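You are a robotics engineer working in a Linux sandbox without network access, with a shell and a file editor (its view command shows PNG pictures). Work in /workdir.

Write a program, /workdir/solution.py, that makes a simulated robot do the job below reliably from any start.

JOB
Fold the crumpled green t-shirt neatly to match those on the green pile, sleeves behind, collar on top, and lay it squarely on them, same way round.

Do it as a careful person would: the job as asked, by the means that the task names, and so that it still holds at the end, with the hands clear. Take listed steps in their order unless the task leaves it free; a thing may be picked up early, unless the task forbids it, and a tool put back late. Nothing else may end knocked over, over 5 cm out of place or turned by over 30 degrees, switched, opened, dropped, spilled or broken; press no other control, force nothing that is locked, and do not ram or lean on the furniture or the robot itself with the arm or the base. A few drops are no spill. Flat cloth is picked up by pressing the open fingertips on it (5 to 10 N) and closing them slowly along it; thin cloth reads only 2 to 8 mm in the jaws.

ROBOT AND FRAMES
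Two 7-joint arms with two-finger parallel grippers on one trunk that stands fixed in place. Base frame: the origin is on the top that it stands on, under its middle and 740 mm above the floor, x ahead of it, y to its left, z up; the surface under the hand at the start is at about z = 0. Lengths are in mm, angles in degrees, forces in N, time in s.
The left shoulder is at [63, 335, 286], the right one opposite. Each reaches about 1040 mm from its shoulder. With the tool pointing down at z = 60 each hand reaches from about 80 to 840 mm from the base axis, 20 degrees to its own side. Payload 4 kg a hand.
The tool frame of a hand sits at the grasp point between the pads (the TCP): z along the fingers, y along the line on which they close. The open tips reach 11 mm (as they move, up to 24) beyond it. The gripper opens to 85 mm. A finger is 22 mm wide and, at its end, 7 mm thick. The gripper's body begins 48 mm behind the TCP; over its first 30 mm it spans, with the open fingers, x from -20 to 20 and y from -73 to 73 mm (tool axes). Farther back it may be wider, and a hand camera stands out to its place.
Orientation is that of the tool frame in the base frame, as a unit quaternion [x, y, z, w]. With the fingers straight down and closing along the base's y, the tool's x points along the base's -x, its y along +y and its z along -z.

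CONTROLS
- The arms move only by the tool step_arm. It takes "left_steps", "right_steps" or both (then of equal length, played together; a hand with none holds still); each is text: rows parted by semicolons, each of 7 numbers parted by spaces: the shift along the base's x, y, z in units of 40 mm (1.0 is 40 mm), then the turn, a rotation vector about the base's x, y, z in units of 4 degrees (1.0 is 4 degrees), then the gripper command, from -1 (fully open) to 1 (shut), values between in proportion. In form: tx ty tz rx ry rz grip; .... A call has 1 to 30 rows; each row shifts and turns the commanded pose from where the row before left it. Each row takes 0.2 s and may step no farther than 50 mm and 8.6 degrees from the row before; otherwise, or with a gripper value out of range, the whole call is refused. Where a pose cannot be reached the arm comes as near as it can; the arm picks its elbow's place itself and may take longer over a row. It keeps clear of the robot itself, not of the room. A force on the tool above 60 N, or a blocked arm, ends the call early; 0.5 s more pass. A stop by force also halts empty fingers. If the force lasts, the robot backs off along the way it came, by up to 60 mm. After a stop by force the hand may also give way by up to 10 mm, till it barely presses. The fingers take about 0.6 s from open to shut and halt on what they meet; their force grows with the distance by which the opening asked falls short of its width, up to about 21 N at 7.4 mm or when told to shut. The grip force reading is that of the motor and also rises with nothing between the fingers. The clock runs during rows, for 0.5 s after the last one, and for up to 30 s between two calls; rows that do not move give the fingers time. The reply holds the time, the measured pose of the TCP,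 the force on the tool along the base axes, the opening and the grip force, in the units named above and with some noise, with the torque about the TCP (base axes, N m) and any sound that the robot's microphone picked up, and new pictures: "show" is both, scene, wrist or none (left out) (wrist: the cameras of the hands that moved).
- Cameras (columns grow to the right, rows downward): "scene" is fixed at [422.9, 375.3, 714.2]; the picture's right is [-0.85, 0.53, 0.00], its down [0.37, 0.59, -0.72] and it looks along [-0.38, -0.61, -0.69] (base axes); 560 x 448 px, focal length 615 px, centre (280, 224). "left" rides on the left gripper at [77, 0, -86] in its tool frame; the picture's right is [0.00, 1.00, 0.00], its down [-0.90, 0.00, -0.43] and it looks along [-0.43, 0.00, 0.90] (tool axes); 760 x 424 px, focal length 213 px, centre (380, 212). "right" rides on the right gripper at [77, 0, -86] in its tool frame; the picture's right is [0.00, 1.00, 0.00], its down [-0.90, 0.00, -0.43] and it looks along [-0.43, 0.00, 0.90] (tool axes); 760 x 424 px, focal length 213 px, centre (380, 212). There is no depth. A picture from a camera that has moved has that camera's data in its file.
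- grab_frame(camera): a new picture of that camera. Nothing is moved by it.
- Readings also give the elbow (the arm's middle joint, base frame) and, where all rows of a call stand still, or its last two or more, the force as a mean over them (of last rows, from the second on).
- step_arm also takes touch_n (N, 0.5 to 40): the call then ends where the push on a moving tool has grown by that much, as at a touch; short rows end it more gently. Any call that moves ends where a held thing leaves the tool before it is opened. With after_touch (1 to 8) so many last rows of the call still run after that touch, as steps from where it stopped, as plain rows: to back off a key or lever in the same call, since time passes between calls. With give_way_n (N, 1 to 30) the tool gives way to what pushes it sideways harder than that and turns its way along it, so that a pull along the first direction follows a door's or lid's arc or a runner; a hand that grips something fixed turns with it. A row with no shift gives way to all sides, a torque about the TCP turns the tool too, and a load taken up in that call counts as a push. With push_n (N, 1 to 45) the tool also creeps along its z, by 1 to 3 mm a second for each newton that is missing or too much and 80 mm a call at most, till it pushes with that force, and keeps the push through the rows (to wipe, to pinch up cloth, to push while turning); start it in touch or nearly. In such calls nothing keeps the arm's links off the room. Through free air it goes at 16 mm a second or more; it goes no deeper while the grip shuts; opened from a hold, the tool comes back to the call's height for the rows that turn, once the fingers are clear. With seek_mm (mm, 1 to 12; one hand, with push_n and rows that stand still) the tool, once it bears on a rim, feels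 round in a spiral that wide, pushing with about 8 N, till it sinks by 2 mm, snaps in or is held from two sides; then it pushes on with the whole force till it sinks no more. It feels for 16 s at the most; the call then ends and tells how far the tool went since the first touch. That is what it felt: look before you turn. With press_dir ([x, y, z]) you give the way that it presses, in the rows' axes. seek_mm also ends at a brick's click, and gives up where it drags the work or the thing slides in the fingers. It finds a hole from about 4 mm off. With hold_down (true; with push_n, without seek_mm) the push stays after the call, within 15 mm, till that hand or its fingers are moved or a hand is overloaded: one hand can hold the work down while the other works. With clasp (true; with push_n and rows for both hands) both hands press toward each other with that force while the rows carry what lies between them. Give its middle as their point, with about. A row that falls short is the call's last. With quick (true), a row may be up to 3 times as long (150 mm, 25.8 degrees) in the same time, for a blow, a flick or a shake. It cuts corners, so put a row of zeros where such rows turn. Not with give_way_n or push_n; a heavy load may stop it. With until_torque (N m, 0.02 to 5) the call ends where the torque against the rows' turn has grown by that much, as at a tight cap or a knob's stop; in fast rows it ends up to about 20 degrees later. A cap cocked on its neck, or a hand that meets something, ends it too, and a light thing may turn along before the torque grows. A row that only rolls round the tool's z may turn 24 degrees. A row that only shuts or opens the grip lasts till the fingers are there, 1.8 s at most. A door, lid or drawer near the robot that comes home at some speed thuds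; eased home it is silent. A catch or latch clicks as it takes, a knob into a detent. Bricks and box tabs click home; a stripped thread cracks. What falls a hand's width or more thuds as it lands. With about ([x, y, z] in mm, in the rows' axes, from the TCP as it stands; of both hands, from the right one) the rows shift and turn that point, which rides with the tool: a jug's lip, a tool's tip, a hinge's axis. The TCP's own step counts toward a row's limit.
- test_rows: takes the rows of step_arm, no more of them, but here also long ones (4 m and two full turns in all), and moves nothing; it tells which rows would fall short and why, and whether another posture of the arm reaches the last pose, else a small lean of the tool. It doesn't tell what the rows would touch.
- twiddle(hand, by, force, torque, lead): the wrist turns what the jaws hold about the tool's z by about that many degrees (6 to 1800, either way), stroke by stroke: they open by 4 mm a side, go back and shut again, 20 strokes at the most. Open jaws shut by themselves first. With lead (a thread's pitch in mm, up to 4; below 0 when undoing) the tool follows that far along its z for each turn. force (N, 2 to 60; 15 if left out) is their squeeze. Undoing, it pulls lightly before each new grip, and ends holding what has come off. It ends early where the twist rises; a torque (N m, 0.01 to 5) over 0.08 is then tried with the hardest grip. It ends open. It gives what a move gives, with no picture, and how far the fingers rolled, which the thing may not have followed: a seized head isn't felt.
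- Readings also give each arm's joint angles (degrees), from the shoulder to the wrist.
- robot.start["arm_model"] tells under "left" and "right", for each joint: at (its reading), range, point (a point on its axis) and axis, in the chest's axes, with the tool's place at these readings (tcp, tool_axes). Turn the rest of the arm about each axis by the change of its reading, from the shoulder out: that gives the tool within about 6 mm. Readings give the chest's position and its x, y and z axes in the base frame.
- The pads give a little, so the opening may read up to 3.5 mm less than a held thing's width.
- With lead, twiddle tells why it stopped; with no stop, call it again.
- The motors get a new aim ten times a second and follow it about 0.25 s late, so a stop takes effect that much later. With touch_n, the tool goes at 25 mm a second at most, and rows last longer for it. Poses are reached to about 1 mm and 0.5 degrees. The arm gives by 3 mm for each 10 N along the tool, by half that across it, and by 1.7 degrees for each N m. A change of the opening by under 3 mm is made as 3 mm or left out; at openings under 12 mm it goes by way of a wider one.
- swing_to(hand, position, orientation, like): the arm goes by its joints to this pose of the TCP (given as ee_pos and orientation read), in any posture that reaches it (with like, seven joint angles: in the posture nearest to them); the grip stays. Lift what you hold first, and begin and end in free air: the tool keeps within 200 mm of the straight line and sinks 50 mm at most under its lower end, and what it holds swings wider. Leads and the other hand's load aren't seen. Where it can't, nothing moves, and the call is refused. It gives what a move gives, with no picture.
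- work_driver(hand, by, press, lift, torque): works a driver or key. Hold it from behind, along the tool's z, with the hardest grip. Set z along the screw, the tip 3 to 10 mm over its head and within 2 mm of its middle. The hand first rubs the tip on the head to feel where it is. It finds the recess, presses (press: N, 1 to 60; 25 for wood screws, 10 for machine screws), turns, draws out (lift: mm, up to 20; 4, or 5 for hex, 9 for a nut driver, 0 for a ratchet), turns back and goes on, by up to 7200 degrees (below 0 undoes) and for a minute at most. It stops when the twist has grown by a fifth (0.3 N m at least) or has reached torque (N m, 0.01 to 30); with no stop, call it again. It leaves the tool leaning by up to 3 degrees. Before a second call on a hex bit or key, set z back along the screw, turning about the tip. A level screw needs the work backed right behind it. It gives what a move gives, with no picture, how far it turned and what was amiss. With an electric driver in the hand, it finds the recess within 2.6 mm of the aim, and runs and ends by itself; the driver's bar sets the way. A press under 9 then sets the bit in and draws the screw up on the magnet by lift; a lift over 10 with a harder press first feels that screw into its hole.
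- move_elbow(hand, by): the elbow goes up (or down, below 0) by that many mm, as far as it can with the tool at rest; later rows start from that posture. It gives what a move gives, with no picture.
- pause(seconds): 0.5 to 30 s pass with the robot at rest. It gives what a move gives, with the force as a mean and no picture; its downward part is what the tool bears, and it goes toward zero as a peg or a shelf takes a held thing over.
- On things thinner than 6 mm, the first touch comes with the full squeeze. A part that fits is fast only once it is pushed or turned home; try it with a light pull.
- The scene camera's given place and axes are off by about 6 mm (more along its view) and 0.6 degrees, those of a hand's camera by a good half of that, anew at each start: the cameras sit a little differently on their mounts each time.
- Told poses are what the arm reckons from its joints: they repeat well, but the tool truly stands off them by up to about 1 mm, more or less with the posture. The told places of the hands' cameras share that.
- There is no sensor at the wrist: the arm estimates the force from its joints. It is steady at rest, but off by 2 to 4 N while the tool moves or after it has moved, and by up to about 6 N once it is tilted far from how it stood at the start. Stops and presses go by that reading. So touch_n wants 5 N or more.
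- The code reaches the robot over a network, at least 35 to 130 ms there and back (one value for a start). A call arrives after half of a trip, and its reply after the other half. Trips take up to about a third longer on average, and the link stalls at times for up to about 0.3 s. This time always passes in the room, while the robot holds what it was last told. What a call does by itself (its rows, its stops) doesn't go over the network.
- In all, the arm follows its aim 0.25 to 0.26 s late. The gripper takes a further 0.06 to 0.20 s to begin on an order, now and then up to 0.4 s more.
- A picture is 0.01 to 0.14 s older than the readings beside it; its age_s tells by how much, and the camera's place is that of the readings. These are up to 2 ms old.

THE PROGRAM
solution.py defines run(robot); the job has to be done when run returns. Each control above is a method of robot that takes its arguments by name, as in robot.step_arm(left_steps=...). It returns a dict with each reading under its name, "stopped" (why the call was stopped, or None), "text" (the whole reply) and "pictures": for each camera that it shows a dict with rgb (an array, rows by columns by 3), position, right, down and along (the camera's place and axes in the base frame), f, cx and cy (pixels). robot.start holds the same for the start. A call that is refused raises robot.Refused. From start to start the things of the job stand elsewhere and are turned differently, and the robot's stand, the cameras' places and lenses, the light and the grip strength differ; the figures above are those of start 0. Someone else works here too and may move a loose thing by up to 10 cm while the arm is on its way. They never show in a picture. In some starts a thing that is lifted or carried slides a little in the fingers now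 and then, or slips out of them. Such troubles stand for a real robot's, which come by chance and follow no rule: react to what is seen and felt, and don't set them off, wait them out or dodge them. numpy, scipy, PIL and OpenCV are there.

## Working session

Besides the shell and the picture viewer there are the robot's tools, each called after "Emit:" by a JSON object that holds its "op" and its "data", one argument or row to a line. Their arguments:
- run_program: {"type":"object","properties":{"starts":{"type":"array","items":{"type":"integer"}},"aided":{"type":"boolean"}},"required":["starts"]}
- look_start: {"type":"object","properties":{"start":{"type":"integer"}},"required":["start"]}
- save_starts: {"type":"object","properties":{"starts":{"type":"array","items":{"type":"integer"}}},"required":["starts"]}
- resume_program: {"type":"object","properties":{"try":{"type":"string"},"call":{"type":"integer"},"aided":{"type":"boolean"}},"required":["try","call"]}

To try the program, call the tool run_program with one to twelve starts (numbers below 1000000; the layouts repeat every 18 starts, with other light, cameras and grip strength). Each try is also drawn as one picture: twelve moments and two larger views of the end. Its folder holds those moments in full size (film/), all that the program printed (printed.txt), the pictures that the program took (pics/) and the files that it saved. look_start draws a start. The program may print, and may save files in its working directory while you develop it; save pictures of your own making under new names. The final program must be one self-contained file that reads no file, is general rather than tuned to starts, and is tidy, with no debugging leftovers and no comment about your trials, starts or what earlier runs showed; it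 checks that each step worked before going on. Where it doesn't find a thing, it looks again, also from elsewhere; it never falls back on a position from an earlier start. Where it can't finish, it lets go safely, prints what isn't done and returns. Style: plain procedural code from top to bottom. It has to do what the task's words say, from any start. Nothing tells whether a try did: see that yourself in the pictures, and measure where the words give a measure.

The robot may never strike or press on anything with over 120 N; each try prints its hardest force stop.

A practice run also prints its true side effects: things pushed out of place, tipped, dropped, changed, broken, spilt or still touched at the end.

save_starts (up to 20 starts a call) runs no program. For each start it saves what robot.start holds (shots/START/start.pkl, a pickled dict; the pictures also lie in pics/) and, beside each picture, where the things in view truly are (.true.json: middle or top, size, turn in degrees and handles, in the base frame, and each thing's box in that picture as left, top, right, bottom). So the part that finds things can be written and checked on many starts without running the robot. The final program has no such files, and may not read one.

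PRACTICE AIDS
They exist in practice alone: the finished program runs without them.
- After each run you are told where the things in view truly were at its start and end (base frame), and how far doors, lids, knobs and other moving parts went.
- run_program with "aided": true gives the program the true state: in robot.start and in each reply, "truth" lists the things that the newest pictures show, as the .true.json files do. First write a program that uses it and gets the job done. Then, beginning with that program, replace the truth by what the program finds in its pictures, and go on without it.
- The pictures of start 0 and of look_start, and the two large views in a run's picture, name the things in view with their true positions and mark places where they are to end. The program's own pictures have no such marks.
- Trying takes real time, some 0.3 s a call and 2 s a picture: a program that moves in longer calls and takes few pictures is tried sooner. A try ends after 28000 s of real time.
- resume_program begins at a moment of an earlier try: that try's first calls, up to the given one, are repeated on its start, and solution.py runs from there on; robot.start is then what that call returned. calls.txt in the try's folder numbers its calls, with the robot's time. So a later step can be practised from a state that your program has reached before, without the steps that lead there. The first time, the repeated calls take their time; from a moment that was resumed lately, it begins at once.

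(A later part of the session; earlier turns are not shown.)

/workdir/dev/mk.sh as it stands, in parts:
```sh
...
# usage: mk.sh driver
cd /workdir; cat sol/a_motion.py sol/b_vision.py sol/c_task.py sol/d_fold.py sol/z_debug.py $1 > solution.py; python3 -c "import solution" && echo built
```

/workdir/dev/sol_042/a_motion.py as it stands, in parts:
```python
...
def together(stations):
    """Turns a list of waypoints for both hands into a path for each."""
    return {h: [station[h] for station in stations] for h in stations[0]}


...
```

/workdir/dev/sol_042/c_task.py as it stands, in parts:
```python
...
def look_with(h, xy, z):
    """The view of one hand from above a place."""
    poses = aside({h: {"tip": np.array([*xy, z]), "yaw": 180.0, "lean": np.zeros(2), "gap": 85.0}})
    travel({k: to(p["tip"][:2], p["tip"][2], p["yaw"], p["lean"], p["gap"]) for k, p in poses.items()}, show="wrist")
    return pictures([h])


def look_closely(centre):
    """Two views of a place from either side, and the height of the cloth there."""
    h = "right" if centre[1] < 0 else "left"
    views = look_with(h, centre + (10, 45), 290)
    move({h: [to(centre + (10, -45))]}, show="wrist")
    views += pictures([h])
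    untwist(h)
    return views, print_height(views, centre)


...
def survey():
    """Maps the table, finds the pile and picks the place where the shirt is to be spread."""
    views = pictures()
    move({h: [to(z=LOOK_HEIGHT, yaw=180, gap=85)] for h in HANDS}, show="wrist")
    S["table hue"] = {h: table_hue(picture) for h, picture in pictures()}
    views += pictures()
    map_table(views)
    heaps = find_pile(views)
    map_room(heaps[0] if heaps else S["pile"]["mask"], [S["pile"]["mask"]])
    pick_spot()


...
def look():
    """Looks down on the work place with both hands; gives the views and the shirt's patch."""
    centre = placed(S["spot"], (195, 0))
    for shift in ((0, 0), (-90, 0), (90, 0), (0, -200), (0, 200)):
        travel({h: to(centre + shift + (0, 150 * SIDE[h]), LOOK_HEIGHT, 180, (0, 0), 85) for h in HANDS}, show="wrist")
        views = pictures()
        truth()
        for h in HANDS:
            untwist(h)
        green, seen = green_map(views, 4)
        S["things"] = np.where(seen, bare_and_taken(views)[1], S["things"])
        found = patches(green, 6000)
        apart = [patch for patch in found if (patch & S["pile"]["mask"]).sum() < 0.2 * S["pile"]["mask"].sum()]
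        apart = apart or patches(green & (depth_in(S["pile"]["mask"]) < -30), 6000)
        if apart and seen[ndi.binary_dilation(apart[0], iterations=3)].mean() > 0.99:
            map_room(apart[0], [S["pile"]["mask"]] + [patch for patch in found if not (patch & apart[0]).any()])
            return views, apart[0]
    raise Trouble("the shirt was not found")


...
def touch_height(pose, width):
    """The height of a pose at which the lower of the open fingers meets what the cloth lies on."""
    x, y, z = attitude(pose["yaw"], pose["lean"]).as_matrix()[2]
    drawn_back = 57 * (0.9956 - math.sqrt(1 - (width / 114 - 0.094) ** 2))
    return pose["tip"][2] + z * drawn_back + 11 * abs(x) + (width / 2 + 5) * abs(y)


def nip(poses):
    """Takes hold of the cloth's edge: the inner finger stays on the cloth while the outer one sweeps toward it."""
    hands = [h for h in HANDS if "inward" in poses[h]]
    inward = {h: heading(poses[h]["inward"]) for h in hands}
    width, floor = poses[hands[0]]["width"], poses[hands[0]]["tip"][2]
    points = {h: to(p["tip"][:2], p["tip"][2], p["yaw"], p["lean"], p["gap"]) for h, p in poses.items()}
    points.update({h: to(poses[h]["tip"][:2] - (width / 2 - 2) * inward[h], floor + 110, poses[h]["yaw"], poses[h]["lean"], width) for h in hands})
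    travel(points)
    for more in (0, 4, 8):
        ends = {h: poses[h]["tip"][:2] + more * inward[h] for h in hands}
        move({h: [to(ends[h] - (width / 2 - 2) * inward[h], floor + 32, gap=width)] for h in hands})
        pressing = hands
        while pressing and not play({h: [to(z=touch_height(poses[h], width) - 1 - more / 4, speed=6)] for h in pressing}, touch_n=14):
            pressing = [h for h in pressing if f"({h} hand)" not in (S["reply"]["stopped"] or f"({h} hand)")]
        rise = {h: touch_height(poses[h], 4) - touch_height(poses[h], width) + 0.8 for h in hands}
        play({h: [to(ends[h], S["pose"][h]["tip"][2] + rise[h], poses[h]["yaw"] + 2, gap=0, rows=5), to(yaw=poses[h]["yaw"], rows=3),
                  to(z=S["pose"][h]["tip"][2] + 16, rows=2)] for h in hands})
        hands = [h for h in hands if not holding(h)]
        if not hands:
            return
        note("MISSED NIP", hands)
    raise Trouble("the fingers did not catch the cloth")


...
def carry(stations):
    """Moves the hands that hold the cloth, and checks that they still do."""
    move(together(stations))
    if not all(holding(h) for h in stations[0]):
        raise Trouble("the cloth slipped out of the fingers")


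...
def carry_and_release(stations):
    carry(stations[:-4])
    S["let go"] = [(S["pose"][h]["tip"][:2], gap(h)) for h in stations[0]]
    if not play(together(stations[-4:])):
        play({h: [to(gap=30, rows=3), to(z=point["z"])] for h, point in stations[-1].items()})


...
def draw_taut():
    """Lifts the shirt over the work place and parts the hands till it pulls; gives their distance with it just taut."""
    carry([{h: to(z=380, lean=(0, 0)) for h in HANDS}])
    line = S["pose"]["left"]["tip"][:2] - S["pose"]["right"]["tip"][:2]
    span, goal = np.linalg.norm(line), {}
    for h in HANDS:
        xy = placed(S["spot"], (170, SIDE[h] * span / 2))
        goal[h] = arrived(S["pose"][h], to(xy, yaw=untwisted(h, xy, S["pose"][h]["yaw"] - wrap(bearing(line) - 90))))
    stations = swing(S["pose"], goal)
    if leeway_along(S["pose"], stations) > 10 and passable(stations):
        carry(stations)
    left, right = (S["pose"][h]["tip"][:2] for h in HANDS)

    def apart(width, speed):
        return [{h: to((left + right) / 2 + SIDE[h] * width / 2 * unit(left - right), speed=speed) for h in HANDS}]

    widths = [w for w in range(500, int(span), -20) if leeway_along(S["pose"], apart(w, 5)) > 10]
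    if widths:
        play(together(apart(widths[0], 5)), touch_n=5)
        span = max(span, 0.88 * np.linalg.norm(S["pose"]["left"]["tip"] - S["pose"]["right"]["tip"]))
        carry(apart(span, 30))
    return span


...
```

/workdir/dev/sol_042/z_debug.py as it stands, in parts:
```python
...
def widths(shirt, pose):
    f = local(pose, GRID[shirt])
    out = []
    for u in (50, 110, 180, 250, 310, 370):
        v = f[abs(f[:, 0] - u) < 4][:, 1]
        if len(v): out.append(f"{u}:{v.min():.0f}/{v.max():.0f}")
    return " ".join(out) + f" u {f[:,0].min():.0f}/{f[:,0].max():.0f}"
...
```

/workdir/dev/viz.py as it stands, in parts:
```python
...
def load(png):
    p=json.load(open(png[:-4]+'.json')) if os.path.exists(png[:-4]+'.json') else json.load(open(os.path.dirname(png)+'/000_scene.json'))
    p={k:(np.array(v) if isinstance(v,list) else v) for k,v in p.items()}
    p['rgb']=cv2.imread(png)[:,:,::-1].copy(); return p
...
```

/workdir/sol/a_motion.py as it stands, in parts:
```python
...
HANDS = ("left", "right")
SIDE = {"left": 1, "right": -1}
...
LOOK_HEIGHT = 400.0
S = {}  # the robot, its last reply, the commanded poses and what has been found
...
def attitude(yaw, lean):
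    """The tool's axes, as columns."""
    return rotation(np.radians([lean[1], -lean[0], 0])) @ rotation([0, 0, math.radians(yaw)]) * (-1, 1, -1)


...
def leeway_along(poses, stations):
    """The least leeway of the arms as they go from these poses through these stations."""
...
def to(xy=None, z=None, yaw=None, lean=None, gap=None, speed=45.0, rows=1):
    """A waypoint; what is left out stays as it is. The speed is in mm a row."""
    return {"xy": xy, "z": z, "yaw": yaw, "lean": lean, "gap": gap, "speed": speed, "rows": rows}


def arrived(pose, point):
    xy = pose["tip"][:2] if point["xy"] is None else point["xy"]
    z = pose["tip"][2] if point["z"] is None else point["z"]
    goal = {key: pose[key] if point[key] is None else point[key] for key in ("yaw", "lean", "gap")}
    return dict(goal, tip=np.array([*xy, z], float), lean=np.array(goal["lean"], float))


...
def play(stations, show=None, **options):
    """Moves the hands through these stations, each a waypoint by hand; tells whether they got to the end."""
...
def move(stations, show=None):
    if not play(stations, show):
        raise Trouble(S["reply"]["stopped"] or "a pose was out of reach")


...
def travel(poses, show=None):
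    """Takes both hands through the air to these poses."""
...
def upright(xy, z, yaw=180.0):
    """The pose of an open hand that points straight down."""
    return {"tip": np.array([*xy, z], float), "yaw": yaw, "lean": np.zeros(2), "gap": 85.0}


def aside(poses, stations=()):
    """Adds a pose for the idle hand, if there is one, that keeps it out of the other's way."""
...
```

```bash
cd /workdir; cat -n sol/d_fold.py sol/z_debug.py; for f in g1 f1 h1; do echo "--- $f"; cat dev/$f.py; done
```

```text
     1	
     2	
     3	# ---------------------------------------------------------------- folding
     4	
     5	def fold_route(poses, line, land, lean):
     6	    """Stations that carry the held edge over a fold line, given as a pose whose axis points to that edge.
     7	
     8	    The hands tip over with the cloth: early where that takes an arm toward its own side, else late.
     9	    """
    10	    out = heading(line[2])
    11	    stations = []
    12	    for t in np.arange(1, 7) / 6:
    13	        stations.append({})
    14	        for h, p in poses.items():
    15	            radius = local(line, p["tip"][:2])[0]
    16	            xy = p["tip"][:2] - out * radius * (1 - math.cos(math.pi * t))
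    17	            z = 6 + (land - 6) * t + (3 + 0.8 * radius) * math.sin(math.pi * t)
    18	            share = t ** (2.5 ** (out[1] * SIDE[h]))
    19	            yaw = p["yaw"] + 2 * t * wrap(line[2] + 180 - p["inward"])
    20	            stations[-1][h] = to(xy, z, yaw, p["lean"] * (1 - share) + (p["wanted"] + out * lean) * share, speed=25)
    21	    return with_release(stations, dict.fromkeys(HANDS, -out))
    22	
    23	
    24	def fold_over(choices, line, land, leans):
    25	    """Folds the cloth over a line with the best of these holds."""
    26	    if not perform(choose(choices, lambda held, lean: fold_route(held, line, land, lean), leans)):
    27	        raise Trouble("the hands cannot reach the edge that is to be folded")
    28	
    29	
    30	def outline_with(folded, half, length=LENGTH):
    31	    """The shirt's outline with these sides folded in, and folded to this length."""
    32	    return np.c_[OUTLINE[:, 0].clip(0, length), OUTLINE[:, 1].clip(-half if -1 in folded else -999, half if 1 in folded else 999)]
    33	
    34	
    35	def check(pose, outline, what, least=0.88):
    36	    """Looks whether the shirt has this outline; gives its patch and its pose."""
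    37	    views, shirt = look()
    38	    pose, fit = settle(shirt, closed(outline), pose)
    39	    share = overlap(shirt, placed(pose, outline))
    40	    note("CHECK", what, pose, round(fit, 2), round(share, 3), widths(shirt, pose))
    41	    snap(f"{what} {fit:.2f} {share:.3f}", views, 4, None, [placed(pose, closed(outline))])
    42	    if share < least:
    43	        raise Trouble(what + " did not come out right")
    44	    return shirt, pose
    45	
    46	
    47	def fold_side(shirt, pose, side, half):
    48	    """Folds a side in, one hand at the cuff and one at the hem."""
    49	    out = pose[2] + 90 * side
    50	    cuff, hem = (edge_along(shirt, placed(pose, (u, 0)), heading(out)) for u in (118, LENGTH - 27))
    51	    choices = []
    52	    for h, k in OTHER.items():
    53	        choices += combined({h: [hold for lean in (0, 15) for hold in holds(h, (cuff, out + 180), 19, lean * heading(pose[2]))],
    54	                             k: [hold for skew in (0, 15, 30) for hold in holds(k, (hem, out + 180 + side * skew), 19, cost=skew)]})
    55	    fold_over(choices, np.array([*placed(pose, (100, side * (half + 2))), out - 2 * side]), 14, (32, 22, 12))
    56	
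    57	
    58	def fold_in_half(shirt, pose, length):
    59	    """Lays the hem just behind the collar."""
    60	    options = {}
    61	    for h in HANDS:
    62	        hem = edge_along(shirt, placed(pose, (300, 60 * SIDE[h])), heading(pose[2]))
    63	        options[h] = [hold for lean in (10, 20) for hold in holds(h, (hem, pose[2] + 180), 22, lean * heading(pose[2] - 90 * SIDE[h]))]
    64	    fold_over(combined(options), np.array([*placed(pose, (length + 13, 0)), pose[2]]), 22, (22, 12))
    65	
    66	
    67	def find_pile_again():
    68	    """Measures the pile anew, since it may have been moved."""
    69	    pile = measure_pile(S["pile"]["pose"][:2])
    70	    if pile:
    71	        S["pile"] = pile
    72	    else:
    73	        look()
    74	        find_pile(pictures())
    75	
    76	
    77	def fold(pose):
    78	    """Folds the flat shirt to the size of the pile; gives its patch and its pose."""
    79	    length, half = S["pile"]["size"] * (1, 0.5)
    80	    shirt, pose = check(pose, OUTLINE, "spreading")
    81	    folded = []
    82	    for side in (1, -1):
    83	        fold_side(shirt, pose, side, half)
    84	        folded.append(side)
    85	        shirt, pose = check(pose, outline_with(folded, half), "a side fold")
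    86	    fold_in_half(shirt, pose, length)
    87	    find_pile_again()
    88	    return check(pose, outline_with(folded, half, length + 6), "the last fold")
    89	
    90	
    91	# ---------------------------------------------------------------- onto the pile
    92	
    93	def stack_route(poses, package, hang, leans):
    94	    """Stations that lift the folded shirt by its shoulders and lay it on the pile, turned over.
    95	
    96	    Each hand has two leans for the pile: one toward the other hand, and one back toward the fold.
    97	    """
    98	    pile, top = S["pile"]["pose"], S["pile"]["top"]
    99	    turn = wrap(pile[2] + 180 - package[2])
   100	    held = {h: local(package, p["tip"][:2]) for h, p in poses.items()}
   101	    stations = [{h: to(placed(package, (u + along * hang, v)), up * hang, speed=25) for h, (u, v) in held.items()}
   102	                for along, up in ((0.1, 0.35), (0.4, 0.8), (0.8, 1.15))]
   103	    stations.append({h: to(z=top + hang + 45, rows=3) for h in HANDS})
   104	    way = [(hang / 2, hang + 45, 0.2), (hang + 8, hang + 45, 0.6), (hang + 8, hang, 0.6)]
   105	    way += [(hang * (1 - math.sin(a)), 20 + (hang - 22) * math.cos(a), 0.6 + 0.8 * a / math.pi) for a in np.radians([20, 40, 55, 70, 82, 90])]
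   106	    for along, z, t in way:
   107	        stations.append({h: to(placed(pile, held[h] * (1, -1) + (along + 11, 0)), top + z, p["yaw"] + turn,
   108	                               placed((0, 0, pile[2]), (t * leans[h][1], SIDE[h] * leans[h][0])), speed=30 if z > hang else 20, rows=2)
   109	                         for h, p in poses.items()})
   110	    return with_release(stations, dict.fromkeys(HANDS, -heading(pile[2])), 45, 18)
   111	
   112	
   113	def stack(shirt, pose):
   114	    """Takes the folded shirt by shoulders and hem together, and lays it on the pile."""
   115	    flat = local(pose, GRID[shirt])
   116	    low, high = flat.min(axis=0), flat.max(axis=0)
   117	    package = np.array([*placed(pose, (low + high) / 2), pose[2]])
   118	    options = {}
   119	    for h in HANDS:
   120	        edge = edge_along(shirt, placed(package, (0, 62 * SIDE[h])), heading(pose[2] + 180))
   121	        options[h] = [hold for skew in (0, 15) for lean in (0, 10) for hold in
   122	                      holds(h, (edge, pose[2] - skew * SIDE[h]), 44, lean * heading(pose[2] - (90 + skew) * SIDE[h]), 5, skew / 3, -8)]
   123	    leans = [{"left": (left, back), "right": (right, 28)} for back in (28, 10) for left, right in ((10, 10), (22, 0), (0, 22), (36, 0))]
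   124	    if not perform(choose(combined(options), lambda held, lean: stack_route(held, package, high[0] - low[0] - 47, lean), leans)):
   125	        raise Trouble("the hands cannot both reach the pile")
   126	
   127	
   128	def inspect():
   129	    """Checks that the shirt lies on the pile, within its edges, with the print where the pile has it."""
   130	    pile = S["pile"]
   131	    views, top = look_closely(pile["pose"][:2])
   132	    green = green_map(views, top - 14)[0]
   133	    patch = max(patches(green) or [green], key=lambda patch: (patch & pile["mask"]).sum())
   134	    white = print_on(views, patch, top)
   135	    snap("end", views, top - 14, patch, [placed(pile["pose"], np.array([(1, 1), (1, -1), (-1, -1), (-1, 1), (1, 1)]) * pile["size"] / 2)])
   136	    if not 8 < top - pile["top"] < 45 or len(white) < 0.5 * len(pile["print"]):
   137	        note("INSPECT", top, pile["top"], len(white), len(pile["print"]))
   138	        raise Trouble("the shirt does not lie face up on the pile")
   139	    overhang = (abs(local(pile["pose"], GRID[patch])) - pile["size"] / 2).max()
   140	    shift = local(pile["pose"], white.mean(axis=0)) - local(pile["pose"], pile["print"].mean(axis=0))
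   141	    note("INSPECT", top, pile["top"], len(white), len(pile["print"]), "overhang", round(overhang), "shift", shift)
   142	    if overhang > 22 or abs(shift).max() > 28:
   143	        raise Trouble("the shirt does not lie squarely on the pile")
   144	
   145	
   146	# ---------------------------------------------------------------- the job
   147	
   148	def put_down():
   149	    """Lets go of the shirt, if it is held: where it is if that is low over the table, else on a free lane."""
   150	    high = [h for h in HANDS if holding(h) and S["pose"][h]["tip"][2] > 45]
   151	    high = sorted(high, key=lambda h: abs(S["pose"][h]["tip"][1] - S["middle"]))[:1]
   152	    free = [h for h in HANDS if h not in high]
   153	    play({h: [to(gap=max(30, S["pose"][h]["gap"]), rows=4), to(z=max(S["pose"][h]["tip"][2], 180))] for h in free})
   154	    for h in free:
   155	        untwist(h)
   156	    for h in high:
   157	        stations = drag_route(h)[1:]
   158	        poses = aside({h: arrived(S["pose"][h], stations[0][h])}, stations)
   159	        move({h: [to(z=max(S["pose"][h]["tip"][2], 300))]})
   160	        travel({k: to(p["tip"][:2], p["tip"][2], p["yaw"], p["lean"], p["gap"]) for k, p in poses.items()})
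   161	        carry_and_release(stations)
   162	
   163	
   164	def take_off_pile():
   165	    """Pinches up a shirt that lies badly on the pile, and draws it out on the table."""
   166	    pile = S["pile"]
   167	    h = "right" if pile["pose"][1] < 0 else "left"
   168	    stations = drag_route(h)
   169	    stations[0] = {h: to(z=400)}
   170	    map_room(pile["mask"], [])
   171	    choices = [dict(hold, tip=hold["tip"] + (0, 0, pile["top"] + 4)) for turn in (0, 90, 180, 270)
   172	               for hold in holds(h, (pile["pose"][:2], pile["pose"][2] + turn), 30, tilt=0)]
   173	    perform(choose(combined({h: choices}), lambda held, _: stations))
   174	
   175	
   176	def fetch():
   177	    """Makes sure that the shirt lies on the table."""
   178	    try:
   179	        look()
   180	    except Trouble:
   181	        take_off_pile()
   182	
   183	
   184	def begin(robot):
   185	    S.update(robot=robot, reply=robot.start)
   186	    S["pose"] = {h: dict(measured(h), gap=gap(h)) for h in HANDS}
   187	    S["middle"] = np.mean([S["pose"][h]["tip"][1] for h in HANDS])
   188	
   189	
   190	def run(robot):
   191	    begin(robot)
   192	    for attempt in range(8):
   193	        try:
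   194	            if attempt:
   195	                put_down()
   196	            if "spot" in S:
   197	                fetch()
   198	            else:
   199	                survey()
   200	            stack(*fold(spread()))
   201	            inspect()
   202	            print("The shirt is folded and lies on the pile.")
   203	            return
   204	        except (Trouble, robot.Refused) as trouble:
   205	            note("TROUBLE", trouble)
   206	            print("Starting over:", trouble)
   207	    try:
   208	        put_down()
   209	    except (Trouble, robot.Refused):
   210	        play({h: [to(gap=85, rows=4)] for h in HANDS})
   211	    print("Not done: the shirt is not folded on the pile.")
   212	
   213	
   214	import time
   215	T0 = time.time()
   216	LOG = []
   217	def note(*a):
   218	    if not LOG: LOG.append(open("log.txt", "w"))
   219	    np.set_printoptions(precision=1, suppress=True, linewidth=200)
   220	    print(*a, file=LOG[0], flush=True)
   221	def extra():
   222	    return [l for l in S["reply"]["text"].split("\n") if not l.startswith(("t:", "left_", "right_", "chest", "pictures", "left joints allow", "right joints allow", "truth"))]
   223	def log(tag):
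   224	    r = S["reply"]
   225	    S["calls"] = S.get("calls", 0) + 1
   226	    note(f"   #{S['calls']} [{time.time()-T0:.0f}s t={r['t']:.1f}]", *[f"{h[0]} {np.round(measured(h)['tip'])} y{measured(h)['yaw']:.0f} l{np.round(measured(h)['lean'])} g{gap(h)} F{np.round(r[h+'_wrist_force'])} e {elbow_off(h):.0f} j {' '.join(str(round(a)) for a in r[h+'_joint angles'])} |" for h in HANDS])
   227	def truth():
   228	    for o in S["reply"].get("truth") or []:
   229	        if o["name"] == "green t-shirt": note("   truth", np.array(o["own_corners"]).astype(int).tolist(), "neck", o["neck"], "open", o["lies_open"], "top", o["top_z"])
   230	def snap(text, views, z, mask=None, lines=(), dots=()):
   231	    tot = np.zeros(GRID.shape[:2] + (3,)); w = np.zeros(GRID.shape[:2])
   232	    for h, p in views:
   233	        c, ok = sample(p, GRID, z, .3)
   234	        k = ok / np.linalg.norm(np.dstack([GRID, np.zeros(w.shape)]) - p["position"], axis=2) ** 12
   235	        tot += (np.exp(c) - 4) * k[..., None]; w += k
   236	    im = (tot / np.maximum(w, 1e-60)[..., None]).clip(0, 255).astype(np.uint8)[:, :, ::-1].copy()
   237	    px = lambda P: np.rint((np.asarray(P) - GRID[0, 0])[..., ::-1] / CELL).astype(np.int32)
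   238	    if mask is not None: im[mask & ~ndi.binary_erosion(mask)] = (0, 200, 0)
   239	    for l in lines: cv2.polylines(im, [px(l)], False, (0, 0, 255))
   240	    for d in dots: cv2.circle(im, tuple(int(v) for v in px(d)), 3, (0, 255, 255), -1)
   241	    j = int((S["spot"][1] - YS[0]) / CELL) if "spot" in S else 0
   242	    im = im[10:370, max(0, j - 290):j + 210][::-1, ::-1].copy() if "spot" in S else im[::-1, ::-1].copy()
   243	    S["snaps"] = S.get("snaps", 0) + 1
   244	    cv2.putText(im, f"{S['snaps']} #{S.get('calls', 0)} {text}", (4, 16), 0, .55, (255, 255, 0), 2)
   245	    cv2.imwrite(f"snap{S['snaps']:02d}.png", im)
   246	def widths(shirt, pose):
   247	    f = local(pose, GRID[shirt])
   248	    out = []
   249	    for u in (50, 110, 180, 250, 310, 370):
   250	        v = f[abs(f[:, 0] - u) < 4][:, 1]
   251	        if len(v): out.append(f"{u}:{v.min():.0f}/{v.max():.0f}")
   252	    return " ".join(out) + f" u {f[:,0].min():.0f}/{f[:,0].max():.0f}"
   253	def resurvey(robot):
   254	    """for resumed runs: rebuild the maps (cached per layout)"""
   255	    import pickle, os
   256	    begin(robot)
   257	    key = "/workdir/cache/%s.pkl" % os.getcwd().split("start")[-1]
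   258	    note("cwd", os.getcwd())
   259	    yc = (S["pose"]["left"]["tip"][1] + S["pose"]["right"]["tip"][1]) / 2
   260	    S["walls"] = np.minimum(730 - GRID[..., 0], GRID[..., 1] - (yc - 620))
   261	    travel({"left": to((459, yc + 88), 340, 180, (0, 0), 85), "right": to((438, yc - 450), 280, 180, (0, 0), 85)}, show="wrist")
   262	    survey()
   263	def admire():
   264	    c = S["pile"]["pose"]
   265	    h = "right"
   266	    views = look_with(h, c[:2] + (10, 0), 230); truth()
   267	    S["spot"] = np.array([c[0], c[1] + 80, 0])
   268	    box = placed(c, np.array([(1, 1), (1, -1), (-1, -1), (-1, 1), (1, 1)]) * S["pile"]["size"] / 2)
   269	    snap("end", views, S["pile"]["top"] + 8, None, [box])
   270	    move({h: [to(c[:2] + (160, 0), 150, 180, (-25, 0))]}, show="both")
   271	def elbow_off(h):
   272	    p = measured(h); wrist, elbow = wrist_and_elbow(h, p["tip"], p["lean"])
   273	    return (np.array(S["reply"][h + "_elbow"]) - elbow)[:2] @ heading(azimuth(h, wrist) + 90 * SIDE[h])
   274	def cached(robot, name):
   275	    import pickle, os
   276	    f = "/workdir/cache/%s.pkl" % name
   277	    if os.path.exists(f):
   278	        begin(robot); S.update(pickle.load(open(f, "rb")))
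   279	    else:
   280	        resurvey(robot); save_maps(f)
   281	def save_maps(f="maps.pkl"):
   282	    import pickle
   283	    pickle.dump({k: S[k] for k in ("walls", "things", "low", "high", "room", "pile", "spot", "middle", "table hue")}, open(f, "wb"))
   284	def start_no():
   285	    import os
   286	    return os.getcwd().split("start")[-1]
--- g1
job = run
def run(robot):
    job(robot)
    save_maps()
    admire()
--- f1
def run(robot):
    resurvey(robot)
    note("spot", S["spot"])
    try:
        views, shirt = look()
        pose = find_shirt(shirt)
        shirt, pose = fold(settle(shirt, closed(OUTLINE), pose)[0])
        stack(shirt, pose)
        admire()
    except Trouble as e:
        note("TROUBLE", e)
BOTH = False
--- h1
def hem_lay(shirt, pose, corners, extra_run, low):
    across = unit(corners["left"] - corners["right"])
    outward = bearing(across) - 90
    edges = {h: edge_along(shirt, corners[h] - 24 * SIDE[h] * across - 40 * heading(outward), heading(outward)) for h in HANDS}
    turn = wrap(S["spot"][2] - outward)
    half = min(np.linalg.norm(edges["left"] - edges["right"]) / 2 + 4, HALF_WIDTH - 20)
    def route(poses, _):
        hang = 368
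        way = [(100, 150), (250, 330), (hang + extra_run, hang + 60), (hang + extra_run, hang + 25), (hang - 20, hang - 35), (hang / 2, hang / 2 - low), (25, 30), (0, 8)]
        st = [{h: to(placed(S["spot"], (LENGTH - 14 - back, half * SIDE[h])), z, p["yaw"] + turn, p["lean"], speed=30, rows=2) for h, p in poses.items()} for back, z in way]
        return with_release(st, dict.fromkeys(HANDS, heading(S["spot"][2])), 18)
    return perform(choose(combined({h: holds(h, (edges[h], outward + 180), 19) for h in HANDS}), route))
def show(text):
    views, shirt = look()
    pose = find_shirt(shirt); whole = settle(shirt, closed(OUTLINE), pose)[0]
    lies_flat(shirt, whole); note(widths(shirt, whole))
    snap(text, views, 4, None, [placed(whole, closed(OUTLINE))])
    return shirt, pose
def run(robot):
    cached(robot, start_no())
    shirt, pose = show("before")
    for a in ((30, 0), (50, -15)):
        hem_lay(shirt, pose, hem_corners(shirt, pose), *a)
        shirt, pose = show(str(a))
```

```bash
cd /workdir; python3 - <<'EOF'
import re
def sub(f, pairs):
    s = open(f).read()
    for a, b in pairs:
        assert s.count(a) == 1, (f, a, s.count(a))
        s = s.replace(a, b)
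    open(f, "w").write(s)
sub("sol/c_task.py", [
('''    poses = aside({h: {"tip": np.array([*xy, z]), "yaw": 180.0, "lean": np.zeros(2), "gap": 85.0}})
    travel({k: to(p["tip"][:2], p["tip"][2], p["yaw"], p["lean"], p["gap"]) for k, p in poses.items()}, show="wrist")
''', '''    travel(aside({h: upright(xy, z)}), show="wrist")
'''),
('move({h: [to(centre + (10, -45))]}, show="wrist")', 'move([{h: to(centre + (10, -45))}], show="wrist")'),
('move({h: [to(z=LOOK_HEIGHT, yaw=180, gap=85)] for h in HANDS}, show="wrist")', 'move([dict.fromkeys(HANDS, to(z=LOOK_HEIGHT, yaw=180, gap=85))], show="wrist")'),
('travel({h: to(centre + shift + (0, 150 * SIDE[h]), LOOK_HEIGHT, 180, (0, 0), 85) for h in HANDS}, show="wrist")', 'travel({h: upright(centre + shift + (0, 150 * SIDE[h]), LOOK_HEIGHT) for h in HANDS}, show="wrist")'),
('attitude(pose["yaw"], pose["lean"]).as_matrix()[2]', 'attitude(pose["yaw"], pose["lean"])[2]'),
('''    points = {h: to(p["tip"][:2], p["tip"][2], p["yaw"], p["lean"], p["gap"]) for h, p in poses.items()}
    points.update({h: to(poses[h]["tip"][:2] - (width / 2 - 2) * inward[h], floor + 110, poses[h]["yaw"], poses[h]["lean"], width) for h in hands})
    travel(points)
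''', '''    travel(dict(poses, **{h: arrived(poses[h], to(poses[h]["tip"][:2] - (width / 2 - 2) * inward[h], floor + 110, gap=width)) for h in hands}))
'''),
('move({h: [to(ends[h] - (width / 2 - 2) * inward[h], floor + 32, gap=width)] for h in hands})', 'move([{h: to(ends[h] - (width / 2 - 2) * inward[h], floor + 32, gap=width) for h in hands}])'),
('play({h: [to(z=touch_height(poses[h], width) - 1 - more / 4, speed=6)] for h in pressing}, touch_n=14)', 'play([{h: to(z=touch_height(poses[h], width) - 1 - more / 4, speed=6) for h in pressing}], touch_n=14)'),
('''        play({h: [to(ends[h], S["pose"][h]["tip"][2] + rise[h], poses[h]["yaw"] + 2, gap=0, rows=5), to(yaw=poses[h]["yaw"], rows=3),
                  to(z=S["pose"][h]["tip"][2] + 16, rows=2)] for h in hands})
''', '''        play([{h: to(ends[h], S["pose"][h]["tip"][2] + rise[h], poses[h]["yaw"] + 2, gap=0, rows=5) for h in hands},
              {h: to(yaw=poses[h]["yaw"], rows=3) for h in hands}, {h: to(z=S["pose"][h]["tip"][2] + 16, rows=2) for h in hands}])
'''),
('    move(together(stations))\n', '    move(stations)\n'),
('''    if not play(together(stations[-4:])):
        play({h: [to(gap=30, rows=3), to(z=point["z"])] for h, point in stations[-1].items()})
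''', '''    if not play(stations[-4:]):
        play([dict.fromkeys(stations[-1], to(gap=30, rows=3)), {h: to(z=point["z"]) for h, point in stations[-1].items()}])
'''),
('play(together(apart(widths[0], 5)), touch_n=5)', 'play(parted(widths[0], 5), touch_n=5)'),
('    def apart(width, speed):', '    def parted(width, speed):'),
('leeway_along(S["pose"], apart(w, 5))', 'leeway_along(S["pose"], parted(w, 5))'),
('carry(apart(span, 30))', 'carry(parted(span, 30))'),
])
sub("sol/d_fold.py", [
('''    play({h: [to(gap=max(30, S["pose"][h]["gap"]), rows=4), to(z=max(S["pose"][h]["tip"][2], 180))] for h in free})
''', '''    play([{h: to(gap=max(30, S["pose"][h]["gap"]), rows=4) for h in free}, {h: to(z=max(S["pose"][h]["tip"][2], 180)) for h in free}])
'''),
('''        move({h: [to(z=max(S["pose"][h]["tip"][2], 300))]})
        travel({k: to(p["tip"][:2], p["tip"][2], p["yaw"], p["lean"], p["gap"]) for k, p in poses.items()})
''', '''        move([{h: to(z=max(S["pose"][h]["tip"][2], 300))}])
        travel(poses)
'''),
('play({h: [to(gap=85, rows=4)] for h in HANDS})', 'play([dict.fromkeys(HANDS, to(gap=85, rows=4))])'),
])
EOF
python3 - <<'EOF'
import pickle
d = pickle.load(open('/workdir/shots/0/start.pkl','rb'))
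print(d.keys()); print(d['arm_model']['left']); print(d['chest position'], d['chest axes'])
EOF
cat dev/ik0.py | head -40; cat dev/t5.py
```

```text
dict_keys(['stopped', 'text', 't', 'left_ee_pos', 'left_orientation', 'left_wrist_force', 'left_torque', 'left_finger_gap', 'left_finger_force', 'left_joint angles', 'left_elbow', 'right_ee_pos', 'right_orientation', 'right_wrist_force', 'right_torque', 'right_finger_gap', 'right_finger_force', 'right_joint angles', 'right_elbow', 'chest position', 'chest axes', 'pictures', 'arm_model'])
{'at': [31.92, 26.93, -9.55, 61.52, 4.36, 91.8, 139.65], 'range': [[-175.0, 175.0], [-126.0, 126.0], [-175.0, 175.0], [2.0, 145.0], [-175.0, 175.0], [-117.0, 117.0], [-175.0, 175.0]], 'point': [[60.0, 330.0, -128.3], [62.8, 334.6, 0.0], [147.1, 289.6, 187.6], [223.8, 234.4, 375.6], [378.6, 94.8, 382.9], [459.2, 26.1, 386.3], [459.3, 26.0, 218.9]], 'axis': [[0.0, 0.0, -1.0], [0.5288, 0.8488, 0.0], [0.3844, -0.2395, 0.8915], [0.647, 0.7588, -0.0752], [0.7621, -0.6466, 0.0325], [0.6469, 0.7626, 0.0009], [0.0014, 0.0, -1.0]], 'slides': [False, False, False, False, False, False, False], 'tcp': [459.5, 26.0, 76.8], 'tool_axes': [[-1.0, -0.0007, -0.0014], [-0.0007, 1.0, 0.0], [0.0014, 0.0, -1.0]]}
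[0.2, 0.0, 285.8] [[1.0, 0.0, 0.0], [0.0, 1.0, 0.0], [0.0, 0.0, 1.0]]
import sys,re,glob,pickle; sys.path.insert(0,'/workdir')
import numpy as np
from scipy.spatial.transform import Rotation as Rot
st=pickle.load(open('/workdir/shots/0/start.pkl','rb')); AM=st['arm_model']; CH=np.array(st['chest position'])
def fk(h,q):
    m=AM[h]; R=np.eye(3); t=np.zeros(3); P=[];A=[]
    for a,p,d in zip(np.array(m['axis']),np.array(m['point']),np.radians(np.array(q)-m['at'])):
        P.append(R@p+t); A.append(R@a)
        r=Rot.from_rotvec(a/np.linalg.norm(a)*d).as_matrix(); t=t+R@(p-r@p); R=R@r
    return np.array(P)+CH,np.array(A),R@np.array(m['tcp'])+t+CH,R@np.array(m['tool_axes']).T
def jac(h,q):
    P,A,x,R=fk(h,q); return np.vstack([np.cross(A,x-P).T,A.T]),x,R,P
import sys,time; sys.path.insert(0,'/workdir')
import solution as M
from solution import *
M.note=lambda *a: print(*a)
M.passable=lambda st: True
for nm in ("nip","carry_and_release"): setattr(M,nm,lambda *a,**k: None)
np.set_printoptions(precision=0,suppress=True)
for gy,gx in ((-632,284),(-582,334),(-482,284),(-482,334),(-382,334),(-282,284)):
    yc=gy+420
    S["walls"]=np.minimum(690+gx-284-GRID[...,0],GRID[...,1]-(gy-203)); S["room"]=S["walls"]; S["middle"]=yc
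    S["pile"]={"pose":np.array([gx,gy,180.]),"size":np.array([197,177.]),"top":60}
    pose=np.array([225.+(gx-284)/4,yc,0])
    print("==",gy,gx)
    def rest():
        S["pose"]={h:{"tip":np.array([430,yc+150*SIDE[h],400.]),"yaw":180.,"lean":np.zeros(2),"tilt":np.zeros(2),"gap":85.} for h in HANDS}
    for name,f in [x for x in (("+",lambda:fold_side(drawn(placed(pose,OUTLINE)),pose,1,88)),("-",lambda:fold_side(drawn(placed(pose,OUTLINE)),pose,-1,88)),("B",lambda:fold_in_half(drawn(placed(pose,outline_with([1,-1],88))),pose,197)),("T",lambda:stack(drawn(placed(pose,outline_with([1,-1],88,197))),pose))) if x[0] in sys.argv[1]]:
        rest(); t=time.time(); print(name,end="")
        try: f()
        except Trouble as e: print(e)
```

View /workdir/start0/pics/000_scene.png

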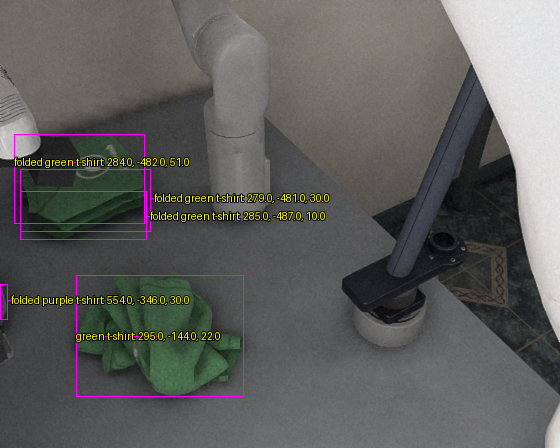

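```bash
cd /workdir; cat dev/snaps.py; python3 dev/snaps.py runs/042_start1 runs/042_start3 -c 8 -s 0:16 -w 240; ls runs/042_start1 | head -80 | tr '\n' ' '
```

```text
import sys; sys.path.insert(0,'/workdir/dev')
from viz import *
import argparse
ap=argparse.ArgumentParser(); ap.add_argument('runs',nargs='*'); ap.add_argument('-c',type=int,default=4); ap.add_argument('-s',default=':'); ap.add_argument('-w',type=int,default=1600); ap.add_argument('-l',type=int,default=0);ap.add_argument('-g',default=None)
a=ap.parse_args()
allr=sorted(glob.glob('runs/*')); last=allr[-1].split('_')[0]
runs=[r for x in a.runs for r in glob.glob(f'runs/{x}*' if '_' not in x else f'runs/{x}')] or [r for r in allr if r.startswith(last)]
ims=[]
for r in runs:
    if a.l:
        print('==',r)
        for l in open(r+'/log.txt'):
            if a.l>1 or not l.startswith('   '): print(l.rstrip()[:260])
    fs=eval('sorted(glob.glob(r+"/snap*.png"))['+a.s+']')
    for f in fs:
        im=cv2.imread(f)
        if im.shape[1]>500: im=cv2.resize(im,None,fx=500/im.shape[1],fy=500/im.shape[1],interpolation=cv2.INTER_AREA)
        cv2.putText(im,r.split('start')[1],(4,im.shape[0]-8),0,.7,(0,255,255),2); ims.append(im)
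if ims: sheet(ims,a.c,'v/a.png',a.w)
calls.txt film film.png log.txt maps.pkl pics printed.txt snap01.png snap02.png snap03.png snap04.png snap05.png snap06.png snap07.png snap08.png snap09.png snap10.png snap11.png snap12.png snap13.png snap14.png snap15.png snap16.png snap17.png snap18.png snap19.png snap20.png snap21.png snap22.png snap23.png snap24.png snap25.png snap26.png snap27.png snap28.png snap29.png snap30.png snap31.png snap32.png snap33.png snap34.png snap35.png snap36.png snap37.png snap38.png snap39.png snap40.png snap41.png snap42.png snap43.png snap44.png snap45.png snap46.png snap47.png snap48.png snap49.png snap50.png snap51.png snap52.png snap53.png snap54.png snap55.png snap56.png snap57.png snap58.png snap59.png snap60.png snap61.png snap62.png snap63.png snap64.png snap65.png snap66.png snap67.png snap68.png snap69.png snap70.png snap71.png snap72.png snap73.png 
```

View /workdir/v/a.png

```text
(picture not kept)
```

```bash
cd /workdir; python3 dev/snaps.py 042_start1 -c 6 -s 1:37 -w 1980; cp v/a.png v/a1.png; python3 dev/snaps.py 042_start3 -c 6 -s 1:37 -w 1980; cp v/a.png v/a2.png
```

```text
(no output)
```

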